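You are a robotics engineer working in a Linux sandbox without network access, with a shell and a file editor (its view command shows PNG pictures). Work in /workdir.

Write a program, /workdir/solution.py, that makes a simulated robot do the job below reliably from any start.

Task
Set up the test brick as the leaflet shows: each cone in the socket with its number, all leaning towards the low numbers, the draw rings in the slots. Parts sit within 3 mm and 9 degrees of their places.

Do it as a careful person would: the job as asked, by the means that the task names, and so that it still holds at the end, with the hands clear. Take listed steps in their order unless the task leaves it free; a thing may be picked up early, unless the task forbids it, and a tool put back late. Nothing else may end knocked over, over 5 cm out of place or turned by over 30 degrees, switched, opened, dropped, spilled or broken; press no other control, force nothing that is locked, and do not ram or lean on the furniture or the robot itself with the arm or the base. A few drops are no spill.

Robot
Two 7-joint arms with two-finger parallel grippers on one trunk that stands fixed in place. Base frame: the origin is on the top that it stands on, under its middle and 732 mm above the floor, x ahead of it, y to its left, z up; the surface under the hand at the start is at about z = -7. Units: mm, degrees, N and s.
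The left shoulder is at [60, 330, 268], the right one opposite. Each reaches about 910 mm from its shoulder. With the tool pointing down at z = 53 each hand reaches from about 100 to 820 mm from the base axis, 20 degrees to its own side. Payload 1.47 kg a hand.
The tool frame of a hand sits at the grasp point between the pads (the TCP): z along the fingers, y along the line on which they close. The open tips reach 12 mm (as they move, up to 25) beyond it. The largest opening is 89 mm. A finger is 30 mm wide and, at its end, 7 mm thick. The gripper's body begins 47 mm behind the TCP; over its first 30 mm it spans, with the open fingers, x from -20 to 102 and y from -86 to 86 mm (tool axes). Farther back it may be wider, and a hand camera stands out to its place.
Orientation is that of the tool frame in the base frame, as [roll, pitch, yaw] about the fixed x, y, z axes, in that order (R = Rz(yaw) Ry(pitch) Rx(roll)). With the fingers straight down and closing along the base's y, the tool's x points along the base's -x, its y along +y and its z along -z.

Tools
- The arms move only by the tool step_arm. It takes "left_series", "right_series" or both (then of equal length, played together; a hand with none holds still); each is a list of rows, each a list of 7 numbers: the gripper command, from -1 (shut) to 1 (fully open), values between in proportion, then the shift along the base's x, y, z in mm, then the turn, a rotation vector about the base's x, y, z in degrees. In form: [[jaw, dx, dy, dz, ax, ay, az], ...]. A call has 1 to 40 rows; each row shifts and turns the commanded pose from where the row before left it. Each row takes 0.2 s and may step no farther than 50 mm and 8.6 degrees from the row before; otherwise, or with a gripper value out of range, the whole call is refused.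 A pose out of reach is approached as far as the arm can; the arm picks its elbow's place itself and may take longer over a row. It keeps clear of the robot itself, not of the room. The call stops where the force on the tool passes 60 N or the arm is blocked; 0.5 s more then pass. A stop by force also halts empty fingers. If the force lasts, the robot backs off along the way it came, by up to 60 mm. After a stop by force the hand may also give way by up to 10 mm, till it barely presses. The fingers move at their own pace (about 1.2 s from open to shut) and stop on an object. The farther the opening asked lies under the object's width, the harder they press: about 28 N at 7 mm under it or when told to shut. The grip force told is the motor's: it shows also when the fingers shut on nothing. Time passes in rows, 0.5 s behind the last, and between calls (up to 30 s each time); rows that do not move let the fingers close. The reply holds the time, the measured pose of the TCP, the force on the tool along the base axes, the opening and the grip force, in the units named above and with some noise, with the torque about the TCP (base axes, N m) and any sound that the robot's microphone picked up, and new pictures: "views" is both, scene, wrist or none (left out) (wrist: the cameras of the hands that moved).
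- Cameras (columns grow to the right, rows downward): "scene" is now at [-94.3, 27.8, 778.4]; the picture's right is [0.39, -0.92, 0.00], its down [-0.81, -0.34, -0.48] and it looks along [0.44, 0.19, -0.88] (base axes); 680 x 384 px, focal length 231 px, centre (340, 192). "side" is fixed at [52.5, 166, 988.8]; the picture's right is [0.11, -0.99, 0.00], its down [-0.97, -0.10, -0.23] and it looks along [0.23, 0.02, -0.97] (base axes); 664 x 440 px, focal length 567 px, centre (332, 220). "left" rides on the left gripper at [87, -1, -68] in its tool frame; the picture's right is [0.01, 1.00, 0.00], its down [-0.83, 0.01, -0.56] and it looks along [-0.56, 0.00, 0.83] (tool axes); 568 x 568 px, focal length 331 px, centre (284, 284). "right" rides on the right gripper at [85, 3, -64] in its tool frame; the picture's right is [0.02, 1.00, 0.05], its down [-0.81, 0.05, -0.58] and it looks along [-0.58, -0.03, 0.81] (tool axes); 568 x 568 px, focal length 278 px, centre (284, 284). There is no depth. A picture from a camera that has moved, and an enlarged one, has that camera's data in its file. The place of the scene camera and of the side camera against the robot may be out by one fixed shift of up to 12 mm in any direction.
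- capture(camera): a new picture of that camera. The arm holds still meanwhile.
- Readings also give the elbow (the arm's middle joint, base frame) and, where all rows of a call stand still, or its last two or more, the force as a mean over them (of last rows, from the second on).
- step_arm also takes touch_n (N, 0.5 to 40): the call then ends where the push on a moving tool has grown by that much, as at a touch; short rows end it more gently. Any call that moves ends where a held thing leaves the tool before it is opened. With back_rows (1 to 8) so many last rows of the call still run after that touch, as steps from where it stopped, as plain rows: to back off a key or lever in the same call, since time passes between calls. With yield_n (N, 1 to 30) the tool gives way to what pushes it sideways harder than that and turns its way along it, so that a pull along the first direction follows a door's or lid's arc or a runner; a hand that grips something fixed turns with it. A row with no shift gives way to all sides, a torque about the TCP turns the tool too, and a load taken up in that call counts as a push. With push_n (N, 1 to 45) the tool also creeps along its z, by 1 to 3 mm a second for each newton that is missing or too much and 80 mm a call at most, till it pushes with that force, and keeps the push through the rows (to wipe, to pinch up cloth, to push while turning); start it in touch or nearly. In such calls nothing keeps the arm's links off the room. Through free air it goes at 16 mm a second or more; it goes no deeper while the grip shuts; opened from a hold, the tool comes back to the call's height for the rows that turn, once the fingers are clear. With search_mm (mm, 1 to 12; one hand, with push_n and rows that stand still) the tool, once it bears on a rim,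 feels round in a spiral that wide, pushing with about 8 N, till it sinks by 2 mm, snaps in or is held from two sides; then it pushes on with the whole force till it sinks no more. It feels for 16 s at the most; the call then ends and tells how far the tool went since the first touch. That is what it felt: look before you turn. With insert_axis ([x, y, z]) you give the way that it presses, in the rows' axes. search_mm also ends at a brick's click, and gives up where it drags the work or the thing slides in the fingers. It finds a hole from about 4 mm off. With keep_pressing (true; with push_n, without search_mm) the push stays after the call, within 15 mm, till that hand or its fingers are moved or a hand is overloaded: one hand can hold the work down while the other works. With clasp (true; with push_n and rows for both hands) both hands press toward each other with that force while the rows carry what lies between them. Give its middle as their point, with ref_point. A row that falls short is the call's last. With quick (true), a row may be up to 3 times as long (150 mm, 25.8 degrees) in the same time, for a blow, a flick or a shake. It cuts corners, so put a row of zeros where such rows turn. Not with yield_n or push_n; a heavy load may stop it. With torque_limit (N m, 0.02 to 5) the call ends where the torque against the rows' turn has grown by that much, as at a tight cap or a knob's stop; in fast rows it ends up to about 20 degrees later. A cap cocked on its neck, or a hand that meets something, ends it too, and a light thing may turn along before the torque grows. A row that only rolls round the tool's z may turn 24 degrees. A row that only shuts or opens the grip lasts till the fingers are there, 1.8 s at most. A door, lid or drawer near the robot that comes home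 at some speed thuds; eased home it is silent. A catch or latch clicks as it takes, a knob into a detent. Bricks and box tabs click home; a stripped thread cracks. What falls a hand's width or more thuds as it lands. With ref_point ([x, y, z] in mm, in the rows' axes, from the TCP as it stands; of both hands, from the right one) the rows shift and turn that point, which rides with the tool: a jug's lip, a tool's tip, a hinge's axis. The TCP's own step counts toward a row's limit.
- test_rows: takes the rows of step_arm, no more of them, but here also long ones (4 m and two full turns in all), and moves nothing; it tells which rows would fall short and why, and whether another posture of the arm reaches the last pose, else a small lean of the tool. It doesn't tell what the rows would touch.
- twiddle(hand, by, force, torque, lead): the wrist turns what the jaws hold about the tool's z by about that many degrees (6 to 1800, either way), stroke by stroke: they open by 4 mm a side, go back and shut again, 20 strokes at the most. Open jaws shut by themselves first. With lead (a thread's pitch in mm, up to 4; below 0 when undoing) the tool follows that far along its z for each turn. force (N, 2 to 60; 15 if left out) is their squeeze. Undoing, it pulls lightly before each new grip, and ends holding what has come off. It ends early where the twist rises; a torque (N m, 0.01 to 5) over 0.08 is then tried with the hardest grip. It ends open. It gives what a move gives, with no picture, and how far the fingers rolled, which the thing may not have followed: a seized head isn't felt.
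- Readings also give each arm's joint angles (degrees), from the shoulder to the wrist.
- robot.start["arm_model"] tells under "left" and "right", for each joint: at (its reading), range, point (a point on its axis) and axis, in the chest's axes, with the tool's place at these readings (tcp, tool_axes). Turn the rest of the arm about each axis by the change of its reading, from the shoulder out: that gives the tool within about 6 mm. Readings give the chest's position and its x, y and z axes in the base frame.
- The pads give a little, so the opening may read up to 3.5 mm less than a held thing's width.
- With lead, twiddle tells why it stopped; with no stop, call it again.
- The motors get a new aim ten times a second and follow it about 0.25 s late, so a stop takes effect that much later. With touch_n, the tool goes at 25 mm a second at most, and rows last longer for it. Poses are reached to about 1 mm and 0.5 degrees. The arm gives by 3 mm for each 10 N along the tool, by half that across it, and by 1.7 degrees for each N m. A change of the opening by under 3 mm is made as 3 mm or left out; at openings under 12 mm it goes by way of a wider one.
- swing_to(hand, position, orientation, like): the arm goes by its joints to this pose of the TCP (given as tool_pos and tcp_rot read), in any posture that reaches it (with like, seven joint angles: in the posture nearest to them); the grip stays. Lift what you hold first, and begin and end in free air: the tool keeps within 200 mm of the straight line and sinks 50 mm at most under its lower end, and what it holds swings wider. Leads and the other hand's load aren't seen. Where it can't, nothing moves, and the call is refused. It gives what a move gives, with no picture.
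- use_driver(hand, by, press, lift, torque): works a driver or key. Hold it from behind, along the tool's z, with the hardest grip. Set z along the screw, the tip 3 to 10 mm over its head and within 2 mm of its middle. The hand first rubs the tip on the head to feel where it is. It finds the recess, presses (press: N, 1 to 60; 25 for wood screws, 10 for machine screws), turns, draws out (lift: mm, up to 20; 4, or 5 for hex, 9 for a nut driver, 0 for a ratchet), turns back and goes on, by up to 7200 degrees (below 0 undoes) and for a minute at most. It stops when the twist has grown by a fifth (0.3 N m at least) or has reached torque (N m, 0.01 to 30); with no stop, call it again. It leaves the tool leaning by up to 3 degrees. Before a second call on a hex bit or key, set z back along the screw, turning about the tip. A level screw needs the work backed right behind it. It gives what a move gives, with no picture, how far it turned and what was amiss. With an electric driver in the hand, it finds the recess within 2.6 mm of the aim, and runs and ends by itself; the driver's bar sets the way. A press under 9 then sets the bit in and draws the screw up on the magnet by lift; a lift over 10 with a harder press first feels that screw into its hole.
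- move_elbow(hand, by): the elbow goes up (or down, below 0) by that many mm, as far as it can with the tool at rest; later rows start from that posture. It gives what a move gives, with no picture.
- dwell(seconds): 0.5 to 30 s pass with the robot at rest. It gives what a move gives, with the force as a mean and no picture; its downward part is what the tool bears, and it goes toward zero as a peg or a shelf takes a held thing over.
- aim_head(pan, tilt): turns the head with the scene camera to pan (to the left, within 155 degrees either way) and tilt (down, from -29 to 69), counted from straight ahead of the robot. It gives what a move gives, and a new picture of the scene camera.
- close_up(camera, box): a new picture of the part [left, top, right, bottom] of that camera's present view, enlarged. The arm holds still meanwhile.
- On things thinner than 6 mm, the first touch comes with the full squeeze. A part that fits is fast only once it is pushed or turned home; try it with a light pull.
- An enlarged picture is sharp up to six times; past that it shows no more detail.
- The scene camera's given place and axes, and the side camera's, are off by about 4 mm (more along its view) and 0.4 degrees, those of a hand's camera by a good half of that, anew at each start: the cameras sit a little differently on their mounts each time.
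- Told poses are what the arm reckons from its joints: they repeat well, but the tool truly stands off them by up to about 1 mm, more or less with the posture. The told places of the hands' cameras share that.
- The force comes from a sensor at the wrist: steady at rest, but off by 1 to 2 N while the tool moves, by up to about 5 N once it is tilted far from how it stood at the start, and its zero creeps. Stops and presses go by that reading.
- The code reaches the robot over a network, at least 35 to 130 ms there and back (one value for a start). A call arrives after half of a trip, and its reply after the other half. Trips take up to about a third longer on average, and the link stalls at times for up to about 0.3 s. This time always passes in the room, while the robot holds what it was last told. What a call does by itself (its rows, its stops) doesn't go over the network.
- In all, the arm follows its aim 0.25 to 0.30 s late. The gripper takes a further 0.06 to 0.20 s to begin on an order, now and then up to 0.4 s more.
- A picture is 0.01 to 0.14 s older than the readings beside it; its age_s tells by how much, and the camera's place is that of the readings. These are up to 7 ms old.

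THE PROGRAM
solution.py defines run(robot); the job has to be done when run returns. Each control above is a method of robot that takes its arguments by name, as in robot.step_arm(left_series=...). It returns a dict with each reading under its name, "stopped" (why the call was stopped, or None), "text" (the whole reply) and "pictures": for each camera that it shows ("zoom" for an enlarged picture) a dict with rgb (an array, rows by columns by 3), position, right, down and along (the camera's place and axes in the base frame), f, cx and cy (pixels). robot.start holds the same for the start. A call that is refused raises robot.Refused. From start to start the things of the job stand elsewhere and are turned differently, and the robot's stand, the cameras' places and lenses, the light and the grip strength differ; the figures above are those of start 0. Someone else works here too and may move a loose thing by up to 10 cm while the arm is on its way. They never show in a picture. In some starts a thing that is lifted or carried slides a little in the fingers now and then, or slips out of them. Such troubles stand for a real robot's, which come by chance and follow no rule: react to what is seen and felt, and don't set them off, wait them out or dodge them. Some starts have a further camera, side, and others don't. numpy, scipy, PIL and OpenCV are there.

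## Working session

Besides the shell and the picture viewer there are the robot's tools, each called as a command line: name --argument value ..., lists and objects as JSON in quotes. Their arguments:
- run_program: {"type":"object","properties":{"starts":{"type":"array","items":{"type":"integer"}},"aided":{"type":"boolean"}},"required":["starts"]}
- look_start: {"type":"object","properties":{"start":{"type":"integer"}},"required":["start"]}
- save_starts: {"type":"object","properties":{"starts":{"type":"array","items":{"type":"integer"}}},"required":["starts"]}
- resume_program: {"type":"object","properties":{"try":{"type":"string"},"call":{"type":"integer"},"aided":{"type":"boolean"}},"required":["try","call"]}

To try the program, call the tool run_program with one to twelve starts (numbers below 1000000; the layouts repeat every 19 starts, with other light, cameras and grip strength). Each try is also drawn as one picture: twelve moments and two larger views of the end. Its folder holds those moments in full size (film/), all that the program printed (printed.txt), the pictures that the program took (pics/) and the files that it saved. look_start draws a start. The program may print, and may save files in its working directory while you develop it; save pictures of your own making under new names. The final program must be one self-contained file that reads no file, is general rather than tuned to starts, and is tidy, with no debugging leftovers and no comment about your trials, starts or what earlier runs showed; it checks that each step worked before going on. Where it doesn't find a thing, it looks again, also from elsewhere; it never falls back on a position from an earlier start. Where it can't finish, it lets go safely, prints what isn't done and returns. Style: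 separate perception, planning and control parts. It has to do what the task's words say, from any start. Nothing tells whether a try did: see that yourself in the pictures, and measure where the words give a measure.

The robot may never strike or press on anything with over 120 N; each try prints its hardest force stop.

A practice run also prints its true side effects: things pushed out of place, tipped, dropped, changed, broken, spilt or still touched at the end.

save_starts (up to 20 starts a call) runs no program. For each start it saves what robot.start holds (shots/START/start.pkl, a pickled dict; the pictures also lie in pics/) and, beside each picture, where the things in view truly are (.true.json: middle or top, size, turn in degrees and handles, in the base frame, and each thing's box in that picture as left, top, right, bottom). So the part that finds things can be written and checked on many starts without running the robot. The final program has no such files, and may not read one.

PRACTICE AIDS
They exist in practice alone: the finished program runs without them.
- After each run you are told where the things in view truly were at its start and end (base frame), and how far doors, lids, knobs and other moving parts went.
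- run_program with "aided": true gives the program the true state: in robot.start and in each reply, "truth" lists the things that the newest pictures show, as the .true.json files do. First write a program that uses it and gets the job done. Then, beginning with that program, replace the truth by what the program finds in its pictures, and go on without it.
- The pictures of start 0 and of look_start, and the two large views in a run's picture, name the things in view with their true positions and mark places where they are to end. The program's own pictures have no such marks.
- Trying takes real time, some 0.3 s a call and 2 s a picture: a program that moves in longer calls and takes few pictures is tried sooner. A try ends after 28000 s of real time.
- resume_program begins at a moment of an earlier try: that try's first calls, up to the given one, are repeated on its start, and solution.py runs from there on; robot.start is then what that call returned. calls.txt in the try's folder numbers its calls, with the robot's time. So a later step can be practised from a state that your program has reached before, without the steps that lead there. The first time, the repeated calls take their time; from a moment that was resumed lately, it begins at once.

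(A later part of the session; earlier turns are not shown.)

```bash
cd /workdir && cat src/h_job.py
```

```text
# ======================================================================================
# The job
# ======================================================================================

FIXED_CAMERA_DOUBT = 30.0
TROUBLES = (Setback, Slip, ValueError, cv2.error)  # The last two come of useless pictures.


class Impasse(Setback):
    """Trying again at once would not help."""


class Scout:
    """Looks for the things and keeps what is known of them up to date."""

    def __init__(self, body, world, pilot):
        self.body, self.world, self.pilot = body, world, pilot
        self.glimpses = collections.deque(maxlen=8)

    def look(self, camera):
        """A whole picture. One that shows open fingers also tells where their camera sits."""
        view = self.body.look(camera)
        for arm in self.body.arms:
            if arm.name == camera and arm.correction is None and arm.opening > FULL_OPENING - 1:
                arm.correction = calibrate(View(self.body.pictures[camera]), arm.tool)
                return self.body.view(camera, self.body.pictures[camera])
        return view

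    def cameras(self):
        """Cameras that overlook the bench: first the fixed ones, then the hands' from many places."""
        yield from (camera for camera in ("scene", "side") if camera in self.body.pictures)
        for x, y in ((-270, 0), (0, -50), (270, 0), (-300, -220), (300, -220), (0, -270),
                     (-420, 180), (420, 180)):
            with contextlib.suppress(Setback):
                yield self.pilot.visit(apply(self.world.area(), [x, y, 0]), 400)
        for arm in self.body.arms:
            self.pilot.park(arm)
        yield "scene"

    def search(self, things):
        """Looks all over the bench for some blocks and parts; returns those it does not find."""
        for camera in self.cameras():
            view = self.look(camera)
            things = [thing for thing in things if not (
                self.spot_part if isinstance(thing, Part) else self.spot_block)(thing, camera, view)]
            if not things:
                break
        return things

    def spot_block(self, shape, camera, view):
        world = self.world
        others = world.screens(shape, *(part for part in world.parts if part.pose is not None))
        for rough in find_blocks(view, shape, world.area(), world.scale, others)[:2]:
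            close = self.body.zoom(camera, apply(rough.pose, shape.corners), 45)
            match = best_of(find_blocks(close, shape, world.area(), world.scale, others))
            if match.quality > GOOD_BLOCK:
                world.move_block(shape, match.pose)
                return True
        return False

    def track_block(self, shape, camera, view):
        """Whether a block shows in the view, where it was or elsewhere."""
        match = fit_block(view, shape, self.world.blocks[shape], 4, self.world.screens(shape))
        if match.quality > GOOD_BLOCK:
            self.world.move_block(shape, match.pose)
        return match.quality > GOOD_BLOCK or self.spot_block(shape, camera, view)

    def require_block(self, shape, camera, view):
        """Makes sure of a block that should be in the view; else looks for it from elsewhere."""
        if not self.track_block(shape, camera, view):
            raise Setback("a block is gone" if self.search([shape]) else "a block was moved")

    def spot_part(self, part, camera, view):
        """Finds a loose part by its colour and shape; nearest to where it was, if that is known."""
        world = self.world
        others, doubt = world.screens(part), 0.0 if camera in HANDS else FIXED_CAMERA_DOUBT
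        blobs = find_blobs(view, part.tint, world.area(), others)
        points = [view.on_plane(pixel, Z * (world.table + 25)) for pixel, _ in blobs[:4]]
        if part.last_seen is not None:
            points.sort(key=lambda point: length(point - part.last_seen))
        for point in points:
            close = self.body.zoom(camera, [point], 65)
            blobs = find_blobs(close, part.tint, world.area(), others)[:3]
            if not blobs:
                continue
            glimpse = Glimpse(close, *min(blobs, key=lambda blob: length(blob[0] - close.project(point))))
            match = find_part(glimpse, part.shape, world.rests(part.shape, point),
                              lambda pose: world.bears(part, pose), others)
            if camera in HANDS and (part.shape is CONE or match.quality < GOOD_PART):
                match = self.triangulate(part, glimpse, match)
            if match.quality > GOOD_PART and not world.is_taken(part, match.pose, doubt):
                world.place(part, match.pose, doubt)
                return True
        return False

    def triangulate(self, part, glimpse, match):
        """One view does not tell how a cone or a leaning ring lies; this adds an earlier one."""
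        world, matches = self.world, []
        for other, earlier, earlier_match in self.glimpses:
            centre = crossing([earlier, glimpse]) if other is part else None
            if centre is None or not -15 < centre[2] - world.table < 100:
                continue
            sightings = [Sighting(view, part.shape, view.likeness(colour), world.solids(part))
                         for view, _, colour in (earlier, glimpse)]
            matches += [confirm(sightings, pose) for quality, pose in (earlier_match, match) if quality > 0.5]
            if best_of(matches).quality < 0.82:
                quality, pose = confirm(sightings, find_tumbled(sightings, part.shape, world.scale, centre).pose)
                matches.append(Match(quality - 0.1, pose))
        self.glimpses.append((part, glimpse, match))
        if match.quality > GOOD_PART:
            part.last_seen = apply(match.pose, part.shape.middle)
        return best_of(matches)

    def recognise(self, part, view, spread):
        """Whether a part is about where it is thought to be; if so, its pose is refined."""
        match = fit_free_part(view, part.shape, part.pose, spread, self.world.screens(part))
        if match.quality > GOOD_PART:
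            self.world.place(part, match.pose)
        return match.quality > GOOD_PART

    def align(self, shape, view):
        """Whether a block is just where it is thought to be; if so, its pose is refined."""
        world = self.world
        match = fit_block(view, shape, world.blocks[shape], 2, world.screens(shape), height_doubt=1.0)
        if match.quality > GOOD_BLOCK:
            world.move_block(shape, match.pose)
        return match.quality > GOOD_BLOCK

    def examine(self, part, camera):
        """Measures a part against its block in one picture; tells whether both were found."""
        view = self.body.zoom(camera, apply(part.pose, part.shape.corners), 35)
        return self.align(part.carrier, view) and any(
            self.recognise(part, view, spread) for spread in (SEATED, LOOSE))

    def locate(self, part):
        """Takes a close look at a part, wherever it has got to."""
        world = self.world
        self.glimpses.clear()
        for _ in range(3):
            eyes = []
            while part.last_seen is not None and len(eyes) < 3:
                camera = self.pilot.visit(part.last_seen, 270 + 50 * len(eyes), eyes)
                view = self.look(camera)
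                eyes.append(view.eye)
                for shape, pose in list(world.blocks.items()):
                    if shape is part.carrier:
                        self.require_block(shape, camera, view)
                    elif view.shows(pose[:3, 3]):
                        self.track_block(shape, camera, view)
                if part.carrier and self.examine(part, camera) or self.spot_part(part, camera, view):
                    return
            world.place(part, None)
            if self.search([part]):
                break
        raise Impasse(f"{part.name} cannot be found")

    def close_view(self, shape, eyes):
        """An enlarged view of a block, from a side not looked from yet."""
        for _ in range(3):
            with contextlib.suppress(Setback):
                camera = self.pilot.visit(self.world.blocks[shape][:3, 3], 270, eyes)
                self.require_block(shape, camera, self.look(camera))
                corners = apply(self.world.blocks[shape], shape.corners)
                return self.body.zoom(camera, np.vstack([corners, corners + 50 * Z]), 5)
        raise Setback("a block cannot be seen from close by")

    def measure_kit(self):
        """Takes the bench's height and the kit's size from views of the brick."""
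        world, views = self.world, []
        for _ in range(6):
            view = self.close_view(BRICK, [view.eye for view, _ in views])
            views = [(earlier, pose) for earlier, pose in views if is_near(pose, world.blocks[BRICK], 12, 1.5)]
            views.append((view, world.blocks[BRICK]))
            if len(views) > 2:
                match = measure_block([view for view, _ in views], BRICK, world.blocks[BRICK],
                                      world.solids(BRICK))
                if match.quality > GOOD_BLOCK:
                    return world.gauge(match.pose)
                del views[0]
        raise Setback("the brick cannot be measured")

    def measure_leaflet(self):
        """Looks at both ends of the leaflet from the front, to know how near the hands may come."""
        world, sightings = self.world, []
        for side in (-1, 1):
            target, *flanks = apply(world.leaflet, [[110 * side, -130, 0], [330 * side, -130, 300],
                                                    [110 * side, 90, 300]])
            view = self.look(self.pilot.visit(target, 360, flanks))
            sightings.append(leaflet_sighting(view, world.area()))
        guess = shift(Z * (world.table - world.leaflet[2, 3])) @ world.leaflet
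        match = best_of(fit_leaflet(sightings, guess @ shift(aside), (25, 18, 12, 8, 5, 3, 2))
                        for aside in [np.zeros(3), *circle(18, 6)])
        if match.quality > GOOD_BLOCK:
            world.place_leaflet(match.pose, doubt=4.0)

    def read_holder(self):
        """Finds how each cone stands in the holder, and tells them apart by their colours."""
        world, eyes = self.world, []
        matches, colours = [[] for _ in HOLES], [[] for _ in HOLES]
        while len(eyes) < 5 and min(consensus(found).quality for found in matches) < 1.5:
            view = self.close_view(HOLDER, eyes)
            eyes.append(view.eye)
            holder = world.blocks[HOLDER]
            for k, hole in enumerate(HOLES):
                match, colour = find_cone_in_hole(view, holder @ shift(hole - HOLE_DEPTH * Z), world.solids())
                if match.quality > GOOD_PART:
                    matches[k].append(Match(match.quality, inverse(holder) @ match.pose))
                    colours[k].append(colour)
        filled = [k for k, found in enumerate(matches) if found]
        for k, index in zip(filled, name_cones([np.median(colours[k], 0) for k in filled])):
            world.place(world.cones[index], world.blocks[HOLDER] @ consensus(matches[k]).pose)


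class Handler:
    """Picks parts up and sets them down."""

    def __init__(self, body, world, pilot, scout):
        self.body, self.world, self.pilot, self.scout = body, world, pilot, scout
        self.moved = 0

    def aim(self, arm, part, doubt):
        """Looks at a part from the hand that comes for it."""
        lean = 0 if is_resting(part.shape, part.pose) else 2
        view = self.body.zoom(arm.name, apply(part.pose, part.shape.corners), 14)
        found = self.scout.recognise(part, view, [doubt, doubt, 0.5, lean, lean, 2.5 * doubt])
        in_sight = view.shows(part.middle()) and self.pilot.planner(arm).sees(arm.tool, part.pose[:3, 3])
        if in_sight and not found:
            raise Setback(f"{part.name} is not where it was")

    def take(self, part, transfer):
        body, arm = self.body, transfer.arm
        relative = inverse(part.pose) @ transfer.grip.tool
        arm.tried.append(transfer.grip.tool)
        self.pilot.employ(arm)
        if arm.correction is None:
            self.scout.look(arm.name)
        body.grip(arm, transfer.opening)
        self.pilot.travel(arm, hover(transfer.grip.tool, part.shape, part.pose))
        self.aim(arm, part, 3)
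        tool = part.pose @ relative
        body.settle(arm, hover(tool, part.shape, part.pose), within=1)
        body.move(arm, [tool], step=5, touch_n=7)
        self.aim(arm, part, 2)
        body.settle(arm, part.pose @ relative)
        if transfer.grip.grazing and body.follow(arm, [shift(-12 * Z) @ arm.tool], step=1, touch_n=3):
            advance = tip_reach(transfer.grip.width) - tip_reach(arm.opening)
            body.settle(arm, shift(Z * (advance + 0.6)) @ arm.tool)
        body.grip(arm, transfer.grip.width - 9 if transfer.grip.grazing else 0)
        if abs(arm.opening + 1.5 - transfer.grip.width) > 3.5:
            body.grip(arm, transfer.opening)
            raise Setback(f"the fingers did not close on {part.name}")
        arm.part, arm.hold, arm.hold_opening = part, inverse(arm.tool) @ part.pose, arm.opening
        self.world.place(part, None)
        body.move(arm, [shift(20 * Z) @ arm.tool], step=7)

    def see_hold(self, arm, view):
        """Measures how the part sits in the fingers; they close further on a cone that slides."""
        shape, guess, slide = arm.part.shape, arm.tool @ arm.hold, 4.0
        if shape is CONE and arm.opening < CONE_HEIGHT / 2:
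            guess, slide = guess @ shift(Z * (arm.opening - arm.hold_opening) / CONE_TAPER), 2.5
        frame = pad_frame(apply(arm.tool, Z * tip_reach(arm.opening)), arm.tool[:3, 1])
        others = self.world.solids()
        match = fit_part(view, shape, guess, [1.8, 1.2, slide, 4, 3, 2], others, frame)
        if match.quality < CLEAR_PART:
            slid = find_held(view, shape, guess, frame, others)
            match = best_of([match, Match(slid.quality - 0.04, slid.pose)])
        arm.hold = inverse(arm.tool) @ (match.pose if match.quality > GOOD_PART else guess)
        arm.hold_opening = arm.opening

    def lower(self, arm, seated, depth):
        """Feels the held part down into a seat of this depth; tells whether it went in."""
        body = self.body

        def touch(path):
            if not any(body.follow(arm, path[first:], step=2, touch_n=6) for first in (0, -1, -1)):
                raise Setback(f"there is nothing under {arm.part.name}")
            return (arm.tool - seated)[2, 3]

        body.settle(arm, shift(Z * (depth + 5)) @ seated, within=1)
        touched = touch([shift(Z * height) @ seated for height in (depth + 3, -7)])
        if 3.5 < touched < depth - 1:
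            touched = touch([shift(-Z * (touched + 7)) @ arm.tool])
        if touched < 5 or depth < 1:
            return touched < 5
        if touched > depth + 2.5:
            arm.hold = inverse(arm.tool) @ shift(Z * (depth - touched)) @ arm.tool @ arm.hold
            return False
        body.follow(arm, [arm.tool] * 3, push_n=8, search_mm=3, insert_axis=[0, 0, -1])
        return (arm.tool - seated)[2, 3] < max(3, touched - 6)

    def put(self, arm, goal):
        """Sets the held part down at a goal in or on a block; tells whether it got there."""
        body, world, scout, part = self.body, self.world, self.scout, arm.part
        block = world.block_under(part, goal)
        seat = inverse(world.blocks[block]) @ goal
        depth = -apply(seat, part.shape.corners)[:, 2].min() * world.scale

        def seated():
            return world.blocks[block] @ seat @ inverse(arm.hold)

        def check_plan():
            if not is_near(planned, seated(), 20, 9):
                raise Setback(f"{part.name} has shifted in the fingers, or its place was moved")

        planned = seated()
        arm.tried.append(planned)
        self.pilot.travel(arm, self.pilot.above(arm, planned))
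        if not scout.track_block(block, arm.name, body.look(arm.name)):
            scout.align(block, scout.close_view(block, []))
            check_plan()
            self.pilot.travel(arm, self.pilot.above(arm, planned))
        self.see_hold(arm, body.zoom(arm.name, apply(arm.tool @ arm.hold, part.shape.corners), 20))
        check_plan()
        body.move(arm, [shift(Z * (depth + 36)) @ seated()], step=15)
        for _ in range(3):
            body.move(arm, [shift(Z * (depth + 18)) @ seated()], step=5, touch_n=8)
            view = body.zoom(arm.name, [apply(world.blocks[block] @ seat, Z * (depth + 15))], 50)
            if not scout.align(block, view):
                raise Setback(f"the place for {part.name} is not where it was")
            self.see_hold(arm, view)
            check_plan()
            if self.lower(arm, seated(), depth):
                break
        else:
            return False
        self.release(arm, world.blocks[block] @ seat)
        if not scout.examine(part, arm.name):
            raise Setback(f"{part.name} does not stand as it was put")
        return True

    def release(self, arm, pose):
        """Opens the fingers and draws them off a part that has come to rest at this pose."""
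        part, arm.part = arm.part, None
        self.moved += 1
        self.world.place(part, pose)
        self.body.grip(arm, arm.opening + 1.5 + RELEASE)
        self.body.move(arm, [hover(arm.tool, part.shape, pose)], step=12)

    def let_go(self, arm):
        """Leaves the held part on whatever is under it."""
        height = apply(arm.tool @ arm.hold, arm.part.shape.corners)[:, 2].min() - self.world.table
        self.body.follow(arm, [shift(-Z * (height + 3)) @ arm.tool], step=5, touch_n=5)
        self.release(arm, arm.tool @ arm.hold)

    def withdraw(self):
        """Lifts the hands clear of the kit, and opens fingers that are shut on nothing."""
        for arm in self.body.arms:
            for _ in range(2):
                with contextlib.suppress(Setback, Slip):
                    self.pilot.rise(arm)
                    if arm.opening < SHUT:
                        self.body.grip(arm, 45)


class Job:
    def __init__(self, robot):
        self.body = body = Body(robot)
        for arm in body.arms:
            arm.correction = calibrate(View(body.pictures[arm.name]), arm.tool)
        self.world = world = World(*self.get_bearings(), body.arms)
        self.pilot = Pilot(body, world)
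        self.scout = Scout(body, world, self.pilot)
        self.handler = Handler(body, world, self.pilot, self.scout)
        self.pending = list(world.parts)

    def overviews(self):
        body = self.body
        yield body.view("scene", body.pictures["scene"])
        for pan, tilt in ((0, 50), (35, 50), (-35, 50)):
            yield body.view("scene", body.call("aim_head", pan=pan, tilt=tilt)["pictures"]["scene"])
        yield from (body.look(camera) for camera in ("side", *HANDS) if camera in body.pictures)

    def get_bearings(self):
        """The poses of the leaflet and of the bench."""
        for view in self.overviews():
            leaflet = find_leaflet(view)
            if leaflet is not None:
                near = [self.body.view(hand, self.body.pictures[hand]) for hand in HANDS]
                return leaflet, find_bench([view, *near], leaflet)
        raise Impasse("the leaflet cannot be found")

    def survey(self):
        world, scout = self.world, self.scout
        if scout.search([BRICK, HOLDER]):
            raise Impasse("the brick or the cones' holder cannot be found")
        scout.measure_kit()
        with contextlib.suppress(Setback):
            scout.measure_leaflet()
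        scout.read_holder()
        scout.search([part for part in world.parts if part.pose is None])

    def choose(self, part, pose, goals):
        """The transfers of a part from this pose to one of the goals, the best first."""
        options = []
        for extra, arm in zip((0, 4), self.pilot.arms):
            if self.pilot.dead_ends[arm] > 1:
                continue
            found = self.pilot.prospect(arm, part).transfers(part, pose, goals)
            options += [transfer._replace(cost=transfer.cost + extra) for transfer in found]
            if options and options[0].cost < 7:
                break
        return sorted(options, key=lambda transfer: transfer.cost)

    def plan(self, part):
        """A part's next transfer, if any: to its place, or else to where it can be gripped better."""
        world = self.world

        def standing_up(pose):
            return (self.choose(part, pose, world.goals(part))
                    or self.choose(part, pose, world.stages(part)))[:1]

        options = standing_up(part.pose)
        steps = [] if options else self.choose(part, part.pose, world.perches(part, part.pose))
        while steps and len(options) < 4:
            first = steps[0]
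            options += [first._replace(cost=first.cost + then.cost) for then in standing_up(first.goal)]
            steps = [step for step in steps if step.goal is not first.goal]
        return min(options, key=lambda transfer: transfer.cost, default=None)

    def plan_somehow(self, part):
        """If need be, plans with less clearance and with either arm free to make room."""
        for cramped in (False, True):
            self.world.cramped = cramped
            if transfer := self.plan(part):
                return transfer
            self.pilot.parked.clear()
        raise Impasse(f"there is no way to take {part.name}")

    def difficulty(self, part):
        options = [] if part.pose is None else self.choose(part, part.pose, self.world.goals(part))
        return options[0].cost if options else 0.0

    def hand_with(self, part):
        return next((arm for arm in self.body.arms if arm.part is part), None)

    def advance(self, part, sure, regrip):
        """Makes one attempt to bring a part to its place, or to a stage if it needs a new grip."""
        world = self.world
        if arm := self.hand_with(part):
            planner = self.pilot.prospect(arm)
            choices = [world.goals(part), world.stages(part)][::-1 if regrip else 1]
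            choices.append(world.perches(part, arm.tool @ arm.hold))
            goal = next((pose for pose in map(planner.delivery, choices) if pose is not None), None)
            if goal is None:
                self.handler.let_go(arm)
                raise Setback(f"{part.name} cannot be set down as it is held")
        else:
            if not sure:
                self.scout.locate(part)
            if world.is_set(part):
                return
            transfer = self.plan_somehow(part)
            self.handler.take(part, transfer)
            goal = transfer.goal
        if not self.handler.put(self.hand_with(part), goal):
            raise Setback(f"{part.name} does not go in")

    def set_up(self, part):
        """Brings a part to its place, going on after setbacks; tells whether it got there."""
        sure, held_for = part.carrier is HOLDER, 0
        self.pilot.dead_ends.clear()
        for _ in range(10):
            try:
                self.advance(part, sure, regrip=held_for % 4 == 3)
                if self.world.is_set(part):
                    return True
                sure = part.carrier is HOLDER
            except TROUBLES as setback:
                print(setback)
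                if isinstance(setback, Impasse):
                    break
                sure = False
            finally:
                self.handler.withdraw()
            held_for = held_for + 1 if self.hand_with(part) else 0
        self.free_hands()
        return False

    def inspect(self):
        """The parts that are not clearly seen to sit in their places."""
        view = self.scout.close_view(BRICK, [])
        self.scout.align(BRICK, view)
        return [part for part in self.world.parts if not (
            part.carrier is BRICK and self.scout.recognise(part, view, SEATED) and self.world.is_set(part))]

    def do(self):
        self.survey()
        for cone in self.world.cones:
            if self.set_up(cone):
                self.pending.remove(cone)
        for ring in sorted(self.world.rings, key=self.difficulty, reverse=True):
            if self.set_up(ring):
                self.pending.remove(ring)
        for _ in range(3):
            moved = self.handler.moved
            self.pending = [part for part in self.inspect() if not self.set_up(part)]
            if self.handler.moved == moved:
                break

    def free_hands(self):
        for arm in self.body.arms:
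            if arm.part is not None:
                with contextlib.suppress(Setback, Slip):
                    self.handler.let_go(arm)
        self.handler.withdraw()

    def finish(self):
        """Leaves the hands empty and clear of the work, and reports."""
        self.free_hands()
        for arm in self.body.arms:
            self.pilot.park(arm)
        names = ", ".join(part.name for part in self.pending)
        print(f"Not done: {names}." if names else "All cones and rings sit in the brick.")


def run(robot):
    try:
        job = Job(robot)
    except Setback as setback:
        print(f"Nothing is done: {setback}.")
        return
    try:
        job.do()
    except TROUBLES as setback:
        print(setback)
    finally:
        job.finish()
```

```bash
cd /workdir && cat sub.py && cat src/e_world.py src/f_planning.py
```

```text
def sub(f,a,b):
    f=[g for g in __import__('glob').glob(f'src/{f}_*.py')][0] if len(f)==1 else f
    s=open(f).read();assert s.count(a)==1,(f,s.count(a),a);open(f,'w').write(s.replace(a,b))
def cut(f,a,b,new):
    import glob
    s=open(glob.glob(f'src/{f}_*.py')[0]).read();i=s.index(a);j=s.index(b,i) if b else len(s);sub(f,s[i:j],new)


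# ======================================================================================
# What is known about the bench
# ======================================================================================

class Part:
    """A cone or a ring. Its `pose`, good to `doubt` mm, is None unless it is known to rest."""

    def __init__(self, name, shape, seats, tint):
        self.name, self.shape, self.seats, self.tint = name, shape, seats, np.float32(tint)
        self.pose = self.carrier = self.last_seen = None
        self.doubt = 0.0

    def middle(self):
        return apply(self.pose, self.shape.middle)

    def solids(self, pose):
        return [(solid, pose) for solid in BOUNDS[self.shape]]


class World:
    def __init__(self, leaflet, bench, arms):
        self.bench, self.arms = bench, arms
        self.depth_of_arms = max((apply(inverse(bench), centres)[:, 1] + radii).max()
                                 for centres, radii in (arm.spheres(arm.joints) for arm in arms))
        self.place_leaflet(leaflet, LEAFLET_BERTH)
        self.cramped = False  # Whether the hands may come as close to things as is safe at all.
        self.table, self.scale = TABLE_GUESS, 1.0
        self.blocks = {}
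        self.cones = [Part(f"cone {number}", CONE, [socket - SOCKET_DEPTH * Z], tint)
                      for socket, (number, tint) in zip(SOCKETS, CONE_TINTS.items())]
        self.rings = [Part(f"ring {k + 1}", RING, SLOTS - SLOT_DEPTH * Z, RING_TINT)
                      for k in range(len(SLOTS))]
        self.parts = self.cones + self.rings

    def place_leaflet(self, pose, doubt):
        """Notes where the leaflet stands; the wall is behind it, and behind the arms at the start."""
        depth = apply(inverse(self.bench) @ pose, LEAFLET_STAND.corners)[:, 1].max() + LEDGE
        self.leaflet, self.leaflet_doubt = pose, doubt
        self.wall = self.bench @ shift(Y * max(depth, self.depth_of_arms))

    def area(self):
        """A frame in the middle of the bench's top, in front of the leaflet."""
        return self.bench @ shift([0, -250, self.table - self.bench[2, 3]])

    def spots(self):
        """Places where there is work to do."""
        spots = [part.middle() for part in self.parts if part.pose is not None]
        for pose in self.blocks.values():
            spots += list(apply(pose, [-80 * X, 80 * X]))
        return spots + [self.area()[:3, 3]]

    def gauge(self, brick):
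        """Takes the bench's height and the kit's size from the brick's measured pose."""
        scale = size_of(brick)
        table = brick[2, 3] - scale * BRICK_SIZE[2]
        rise, growth = shift(Z * (table - self.table)), scaling(scale / self.scale)
        for part in self.parts:
            if part.pose is not None:
                part.pose = rise @ part.pose @ growth
        holder = self.blocks[HOLDER] @ growth
        holder[2, 3] = table + scale * HOLDER_SIZE[2]
        self.table, self.scale, self.blocks = table, scale, {BRICK: brick, HOLDER: holder}

    def beyond(self, shape, point):
        """How far a point lies outside a block's outline, seen from above."""
        return (np.abs(apply(inverse(self.blocks[shape]), point)) - shape.corners.max(0))[:2].max()

    def block_under(self, part, pose):
        centre = apply(pose, part.shape.corners.mean(0))
        return next((shape for shape in self.blocks if self.beyond(shape, centre) < 0), None)

    def place(self, part, pose, doubt=0.0):
        """Notes where a part rests, and in which block; the pose is None if it is unknown."""
        part.pose, part.carrier, part.doubt = pose, None, doubt
        if pose is not None:
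            part.carrier, part.last_seen = self.block_under(part, pose), part.middle()

    def is_taken(self, part, pose, doubt=0.0):
        """Whether another part of its kind is known to be at about this pose, and nearer than it."""
        here = apply(pose, part.shape.middle)
        own = np.inf if part.pose is None else length(part.middle() - here)
        return any(length(other.middle() - here) < min(own, 20 + max(doubt, other.doubt))
                   for other in self.parts
                   if other is not part and other.shape is part.shape and other.pose is not None)

    def move_block(self, shape, pose):
        """Notes a block's new pose; what stands in it goes along."""
        motion = pose @ inverse(self.blocks.get(shape, pose))
        self.blocks[shape] = pose
        for part in self.parts:
            if part.carrier is shape:
                self.place(part, motion @ part.pose, part.doubt)

    def free_poses(self, part, block, seats, yaws):
        poses = [self.blocks[block] @ upright(seat, yaw) for seat in seats for yaw in yaws]
        return [pose for pose in poses if not self.is_taken(part, pose)]

    def goals(self, part):
        """The poses in which a part sits right; a ring may take any free slot, either way round."""
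        return self.free_poses(part, BRICK, part.seats, SYMMETRY[part.shape])

    def stages(self, part):
        """Poses in or on the holder in which a part can be left standing, to be taken afresh."""
        seats = HOLES - HOLE_DEPTH * Z if part.shape is CONE else [HOLDER_FLAT]
        return self.free_poses(part, HOLDER, seats, range(0, 360, 30))

    def perches(self, part, pose):
        """Poses on the blocks for a part that lies; a cone's tip juts out, to be gripped."""
        rests = [rest @ turn(Z * yaw) for rest in RESTS[part.shape][1:] for yaw in SYMMETRY[part.shape]]
        rest = min(rests, key=lambda rest: angle_between(rest[2, :3], pose[2, :3]))
        if part.shape is RING:
            rest = shift(apply(rest, RING.middle) * [-1, -1, 0]) @ rest
            return [stage @ rest for stage in self.stages(part)]
        rest = upright(-CONE_BED * X, -heading(rest[:3, 2])) @ rest
        return [self.blocks[block] @ brink @ rest for block in BRINKS for brink in BRINKS[block]]

    def is_set(self, part):
        """Whether a part sits in its place, well within what the task allows."""
        return part.pose is not None and any(
            length(apply(goal, part.shape.middle) - part.middle()) < 2.3
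            and gap(squared(goal), squared(part.pose))[1] < 7.5 for goal in self.goals(part))

    def rests(self, shape, point):
        """The ways in which a part may lie near a point: on the bench, on a block or in its holes."""
        ways = [(self.table, rest) for rest in RESTS[shape]]
        for block, pose in self.blocks.items():
            if self.beyond(block, point) < 35:
                ways += [(pose[2, 3], rest) for rest in RESTS[shape]]
                ways.append((pose[2, 3] - SOCKET_DEPTH * self.scale, np.eye(4)))
        return [shift(Z * level) @ scaling(self.scale) @ rest for level, rest in ways]

    def bears(self, part, pose):
        """Whether a part at this pose neither floats nor is sunk in a block beyond its foot."""
        block, corners = self.block_under(part, pose), part.shape.corners
        ground = self.table if block is None else self.blocks[block][2, 3]
        body = apply(pose, corners[corners[:, 2] > SOCKET_DEPTH])
        return apply(pose, corners)[:, 2].min() < ground + 4 and all(
            shape.solids[0].distance(apply(inverse(place), body)).min() > -5
            for shape, place in self.blocks.items())

    def solids(self, *without):
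        """The loose things, as (solid, pose) pairs."""
        pairs = [(LEAFLET_STAND, self.leaflet)]
        for shape, pose in self.blocks.items():
            if shape not in without:
                pairs += shape.placed(pose)
        for part in self.parts:
            if part.pose is not None and part not in without:
                pairs += part.solids(part.pose)
        return pairs

    def screens(self, *without):
        """What may hide a thing from a camera: the loose things and those in the hands."""
        return self.solids(*without) + [(solid, arm.tool @ pose) for arm in self.arms
                                        if arm.part not in without for solid, pose in arm.load()]


# ======================================================================================
# Planning
# ======================================================================================

CRUISE = 150.0
PITCHES = (0, 12, -12, 25, -25, 36, -36, 46, -46, 56, -56, 68, -68)
Pinch = collections.namedtuple("Pinch", "point closing width depth cost")
Grip = collections.namedtuple("Grip", "tool width cost grazing", defaults=[False])
Route = collections.namedtuple("Route", "path joints")
Transfer = collections.namedtuple("Transfer", "cost arm grip opening goal")


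class Bodies:
    """Some (solid, pose) pairs, prepared for measuring distances to each of them."""

    def __init__(self, pairs):
        points = [apply(pose, solid.skeleton) for solid, pose in pairs]
        normals = [unit(solid.normals @ pose[:3, :3].T) for solid, pose in pairs]
        self.offsets = np.concatenate([(p @ n.T).max(0) for p, n in zip(points, normals)])
        self.points, self.normals = np.vstack(points), np.vstack(normals)
        self.first_point, self.first_face = (np.cumsum([0] + [len(a) for a in arrays[:-1]])
                                             for arrays in (points, normals))

    def distances(self, points):
        """A table of bodies by points."""
        heights = self.normals @ points.T - self.offsets[:, None]
        return np.array([rows.max(0) for rows in np.split(heights, self.first_face[1:])])

    def gaps(self, other, pose):
        """Each body's distance from the other bodies at that pose."""
        there = self.distances(apply(pose, other.points)).min(1)
        back = other.distances(apply(inverse(pose), self.points)).min(0)
        return np.minimum(there, np.minimum.reduceat(back, self.first_point))


def hand_bodies(opening, load=()):
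    return Bodies(gripper_solids(np.eye(4), min(opening, FULL_OPENING)) + list(load))


def present_hand(arm):
    return hand_bodies(arm.opening, arm.load())


def pad_frame(point, closing):
    """A frame at the point with y along the closing axis, and z as nearly down as may be."""
    level = unit(np.cross(Z, closing))
    return make_pose(np.stack([level, closing, np.cross(level, closing)], 1), point)


def pinches(shape, pose):
    """Where a part can be pinched: a cone between a face and the edge opposite; a ring across."""
    if shape is CONE:
        for (height, cost), edge in itertools.product(((39, 0), (48, 4)), range(3)):
            low, high = (np.roll(apply(pose, cone_section(height + up)), edge, 0) for up in (-5, 5))
            closing = unit(np.cross(high[1] - low[1], low[2] - low[1]))
            across = (low[1] - low[0]) @ closing
            yield Pinch(low[0] + closing * across / 2, closing, abs(across), 0, cost)
    else:
        axle, size = apply(pose, Z * RING_AXLE), size_of(pose)
        yield Pinch(axle, unit(pose[:3, 1]), RING_WIDTH * size, 8, 0)
        for roll, cost in ((0, 3), (20, 6), (-20, 6)):
            yield Pinch(axle, unit((pose @ turn(Y * roll))[:3, 0]), 2 * RING_RADIUS * size, 9, cost)
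        yield Pinch(apply(pose, RING.middle), unit(pose[:3, 2]), (RING_AXLE + RING_RADIUS) * size, 9, 6)


def grips_for(shape, pose):
    """Grips from above.

    Where a ring lies too low for more, the pads take it with their corners. A cone that lies
    flat offers only its two ends, to fingers that graze what it lies on.
    """
    outline = apply(pose, shape.corners)
    floor = outline[:, 2].min() + 2.2
    for pinch, sign, pitch in itertools.product(pinches(shape, pose), (1, -1), PITCHES):
        if abs(pinch.closing[2]) > 0.65:
            continue
        tips = pad_frame(pinch.point, sign * pinch.closing) @ turn(Y * pitch) @ shift(Z * pinch.depth)
        corners = apply(tips, rectangle(PAD_WIDTH, pinch.width + RELEASE + 2 * PAD_THICKNESS))
        if shape is RING and corners[:, 2].min() < floor:
            corner = apply(tips, -np.sign(pitch) * X * PAD_WIDTH / 2)
            tips = shift([*(pinch.point - corner)[:2], floor - corners[:, 2].min()]) @ tips
        yield Grip(tips @ shift(-Z * tip_reach(pinch.width)), pinch.width,
                   pinch.cost + (pitch / 22) ** 2 + 0.3 * (pitch < 0))
    if shape is CONE and abs(pose[2, 2]) < 0.35:
        axis, tip = unit(pose[:3, 2] * [1, 1, 0]), apply(pose, cone_section(CONE_HEIGHT))
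        width = np.ptp(outline @ axis)
        middle = [*(tip.mean(0) - axis * width / 2)[:2], tip[:, 2].min() + 0.5]
        for sign, aside in itertools.product((1, -1), (0, 9, -9)):
            tool = pad_frame(middle, sign * axis) @ shift([aside, 0, -tip_reach(width)])
            yield Grip(tool, width, 8 + abs(aside) / 9, grazing=middle[2] < floor)


def is_resting(shape, pose):
    """Whether a part stands or lies flat on one of its faces."""
    return any(angle_between((pose @ turn(Z * yaw))[2, :3], rest[2, :3]) < 0.1
               for rest in RESTS[shape] for yaw in SYMMETRY[shape])


def hover(tool, shape, pose):
    """The tool drawn back and up, in the plane of its pads, till they are just above a part."""
    tips = apply(tool, [[x, 0, tip_reach(20)] for x in (-PAD_WIDTH / 2, PAD_WIDTH / 2)])
    rise = apply(pose, shape.corners)[:, 2].max() + 12 - tips[:, 2].min()
    way_out = Z - tool[2, 1] * tool[:3, 1] - tool[:3, 2]
    return shift(way_out * rise / way_out[2]) @ tool


class Planner:
    """Plans for one arm, among the things as they are known now; `alone` leaves out the other."""

    def __init__(self, world, arm, other, without=(), alone=False):
        self.world, self.arm, self.other_shoulder, self.alone = world, arm, other.shoulder, alone
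        loose = world.solids(*without)
        own = [arm.column(), other.column()] + [(solid, np.eye(4)) for solid in MAST]
        self.screens = own + [(WALL, world.wall), loose[0]]
        self.things = Bodies(self.screens + [(TOP, world.area())] + loose[1:])
        self.least, berth = (0.2, world.leaflet_doubt) if world.cramped else (2.0, LEAFLET_BERTH)
        self.doubts = np.array([3] * len(own) + [15, berth] + [0] * len(loose))
        centres, radii = other.spheres(other.joints)
        self.other = (np.vstack([centres, apply(other.tool, [[0, 0, -40], [30, 0, -100]])]),
                      np.append(radii, [85, 90]))

    def room(self, hand, tool, joints):
        """The room to spare from each obstacle; the last one is the other arm."""
        centres, radii = self.arm.spheres(joints)
        arm_gaps = (self.things.distances(centres) - radii).min(1) - 8
        arm_gaps[0] = np.inf
        gaps = np.minimum(self.things.gaps(hand, tool), arm_gaps) - self.doubts
        if self.alone:
            return np.append(gaps, np.inf)
        others, other_radii = self.other
        apart = np.minimum((np.linalg.norm(others[:, None] - centres, axis=2) - radii).min(1),
                           hand.distances(apply(inverse(tool), others)).min(0))
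        return np.append(gaps, (apart - other_radii).min() - 25)

    def strain(self, hand, tools, least):
        """A cost for passing through these poses; infinite if one is out of reach or too tight."""
        joints, cost = self.arm.posture(tools[0]), 0.0
        for tool in tools:
            joints = None if joints is None else self.arm.track(joints, tool)
            if joints is None or joints[3] < STRAIGHT_ELBOW or joints[1] < -85:
                return np.inf
            room = self.room(hand, tool, joints)
            if np.any(room < least):
                return np.inf
            spare = np.minimum(joints - self.arm.low, self.arm.high - joints).min()
            awkward = (10 / (spare + 5) + (12 / max(abs(joints[5]), 5)) ** 2 + (joints[2] / 50) ** 2
                       + (joints[4] / 100) ** 2 + (STRAIGHT_ELBOW / joints[3]) ** 4)
            cost = max(cost, 8 / (max(room.min(), 0) + 1) + awkward)
        return cost

    def raised(self, hand, tool, level=CRUISE):
        """The tool lifted till the hand and its load are above all that stands in the kit."""
        lowest = apply(tool, hand.points)[:, 2].min()
        return shift(Z * max(0.0, self.world.table + level - lowest)) @ tool

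    def leg(self, start, end):
        """Poses between two stances, a row apart."""
        change = np.abs(end - start)
        sweep = np.radians(change[0]) * max(start[1], end[1])
        spin = abs(end[0] + end[5] - start[0] - start[5]) + length(change[3:5])
        count = int(max(length([sweep, *change[1:3]]) / 40, spin / 7.5)) + 1
        return [self.arm.pose(stance) for stance in np.linspace(start, end, count + 1)]

    def rehearse(self, hand, joints, path, needed):
        """The joint angles at the end of a path; None if it lacks the needed room or reach."""
        for tool in path:
            joints = self.arm.track(joints, tool)
            if joints is None or np.any(self.room(hand, tool, joints) < needed):
                return None
        return joints

    def routes(self, hand, goal, tries, spare):
        """Paths that go up, across and down again, with so much room to spare where the ends have it."""
        start, joints = self.arm.tool, self.arm.joints
        ends = [self.room(hand, start, joints)]
        if (arrival := self.arm.posture(goal)) is not None:
            ends.append(self.room(hand, goal, arrival).clip(-3))
        needed = np.min(ends, 0)
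        needed = np.minimum(np.minimum(needed / 2, needed - 1), spare)
        first, last = self.arm.present_stance(), self.arm.stance(goal)
        up, over = first.copy(), last.copy()
        up[2], over[2] = (self.raised(hand, tool)[2, 3] for tool in (start, goal))
        detours = itertools.product((0, 60, 130, 220), (0, -70, 70, -160), (0, -70, 70, -160))
        for rise, *bulges in sorted(detours, key=lambda d: np.abs(d).sum())[:tries]:
            middle = [stance + [0, bulge, 0, 0, 0, 0] for stance, bulge in zip((up, over), bulges)]
            for stance in middle:
                stance[2] = max(stance[2] + rise / 3, min(up[2], over[2]) + rise)
            stances = [first, *middle, last]
            path = [pose for a, b in zip(stances, stances[1:]) if length(b - a) > 0.5
                    for pose in self.leg(a, b)][1:-1] + [goal]
            if (end := self.rehearse(hand, joints, path, needed)) is not None:
                yield Route(path, end)

    def straightening(self, hand):
        """Postures by which an elbow that has sagged sideways comes up, as far as there is room."""
        arm, best = self.arm, self.arm.posture(self.arm.tool)
        if best is None or np.abs(best - arm.joints)[:3].max() < 25:
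            return []
        best[6] = np.clip(arm.joints[6] + wrap(best[6] - arm.joints[6]), arm.low[6], arm.high[6])
        needed = np.minimum(self.room(hand, arm.forward(arm.joints)[0], arm.joints) - 3, 20)
        postures = [arm.joints]
        for guess in np.linspace(arm.joints, best, int(np.abs(best - arm.joints).max() / 45) + 2)[1:]:
            joints = arm.track(guess, arm.tool)
            if joints is None or any(np.any(self.room(hand, arm.forward(passing)[0], passing) < needed)
                                     for passing in np.linspace(postures[-1], joints, 6)):
                break
            postures.append(joints)
        return postures[1:]

    def effort(self, tool):
        change = self.arm.stance(tool) - self.arm.present_stance()
        return length(change / [60, 400, 400, 90, 90, 180])

    def sees(self, tool, target, margin=8):
        sight = np.linspace(apply(tool, self.arm.camera[:3, 3]), target, 30)[:-3]
        return self.things.distances(sight)[:len(self.screens)].min() > margin

    def viewpoints(self, hand, target, distance, unlike=()):
        """Tool poses from which the hand camera sees a point, from another side than `unlike`."""
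        options, ahead = [], 27.0
        slants = {30: 0, 18: 1.0, 42: 1.5, -22: 2.0, -34: 2.5}
        for side, slant, far in itertools.product(range(0, 360, 20), slants, (1, 1.3, 1.7)):
            aim = self.arm.camera[:3, 3] + apply(turn(-Y * ahead), Z * distance * far)
            tool = upright(target, side) @ turn(Y * (slant - ahead)) @ turn(X * 180) @ shift(-aim)
            eye = apply(tool, self.arm.camera[:3, 3])
            alike = sum(max(0, 50 - angle_between(eye - target, e - target)) for e in unlike)
            twist = abs(self.arm.stance(tool)[5])
            cost = slants[slant] + 5 * (far - 1) + alike / 6 + self.effort(tool) + (twist / 140) ** 4
            options.append((cost, tool))
        for _, tool in sorted(options, key=lambda option: option[0]):
            if (self.sees(tool, target, margin=15) and gap(tool, self.raised(hand, tool))[0] == 0
                    and self.strain(hand, [tool], least=12) < 4):
                yield tool

    def parking_places(self, hand, spots):
        """Poses that leave the other arm room to work at these spots, the best first."""
        busy = np.vstack([np.linspace(spot + 380 * Z, end, 5) for spot in spots
                          for end in (spot + 100 * Z, self.other_shoulder + 250 * Z)])
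        bearings = np.arange(-80, 151, 5) * np.sign(self.arm.shoulder[1])
        stretches = [(620, 785, -78), (600, 540, -45), (400, 450, 0), (500, 330, 0), (300, 330, 0)]
        twists = (0, self.arm.present_stance()[5].clip(-150, 150))
        options = []
        for bearing, (reach, height, pitch), twist in itertools.product(bearings, stretches, twists):
            tool = self.arm.pose([bearing, reach, height, 0, pitch, twist])
            palm, wrist = apply(tool, [-60 * Z, -250 * Z])
            limb = np.array([palm, wrist, (wrist + self.arm.shoulder + 290 * Z) / 2])
            away = np.linalg.norm(busy[:, None] - limb, axis=2).min(0).clip(0, 360)
            options.append((self.effort(tool) - (away.min() + away.mean()) / 60, bearing // 15, tool))
        least = np.minimum(5, self.room(hand, self.arm.tool, self.arm.joints) + 8)
        offered = collections.Counter()
        for _, sector, tool in sorted(options, key=lambda option: option[0]):
            if offered[sector] < 4 and self.strain(hand, [tool], least) < np.inf:
                offered[sector] += 1
                yield tool

    def visit_cost(self, part, pose, tool, width, opening, least):
        """The cost of the open hand's way to a part at this pose, and of lifting it from there."""
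        if angle_between(tool[:3, 2], -Z) > 82:
            return np.inf
        empty = hand_bodies(opening)
        if self.things.distances(apply(tool, empty.points)).min() < least:
            return np.inf
        full = hand_bodies(width, part.solids(inverse(tool) @ pose))
        above, lifted = hover(tool, part.shape, pose), self.raised(full, tool)
        cost = self.strain(empty, [tool, between(tool, above, 0.5), above, self.raised(empty, above)], least)
        if cost == np.inf:
            return cost
        blind = not all(self.sees(place, pose[:3, 3]) for place in (tool, above))
        lift = [shift(Z * 25) @ tool, shift(Z * 55) @ tool, lifted]
        at_rest = np.append(self.things.gaps(full, tool) - self.doubts - 1, least)
        repeats = sum(is_near(tool, earlier, 15, 8) for earlier in self.arm.tried)
        return cost + 8 * blind + 3 * repeats + 0.3 * self.strain(full, lift, at_rest.clip(None, least))

    def delivery(self, goals):
        """The goal to which the part in the hand is best brought as it is held, or None."""
        arm = self.arm
        costs = [self.visit_cost(arm.part, goal, goal @ inverse(arm.hold), arm.opening,
                                 arm.opening + RELEASE, least=0.0) for goal in goals]
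        return goals[np.argmin(costs)] if min(costs, default=np.inf) < np.inf else None

    def transfers(self, part, pose, goals):
        """The ways to take a part that rests at this pose to one of the goals, the best first."""
        found = []
        for grip in sorted(grips_for(part.shape, pose), key=lambda grip: grip.cost):
            if len(found) > 5 and grip.cost > min(transfer.cost for transfer in found):
                break
            openings = np.minimum([grip.width + 20, grip.width + 10], FULL_OPENING)
            taking, opening = min(
                (extra + self.visit_cost(part, pose, grip.tool, grip.width, opening, self.least), opening)
                for extra, opening in zip((0, 0.7), openings))
            for goal in goals if taking < np.inf else ():
                tool = goal @ inverse(pose) @ grip.tool
                setting = self.visit_cost(part, goal, tool, grip.width, grip.width + RELEASE, self.least)
                swing = abs(self.arm.stance(tool)[5] - self.arm.stance(grip.tool)[5])
                cost = grip.cost + taking + setting + swing / 300 + 0.3 * self.effort(grip.tool)
                if cost < np.inf:
                    found.append(Transfer(cost, self.arm, grip, opening, goal))
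        return sorted(found, key=lambda transfer: transfer.cost)
```

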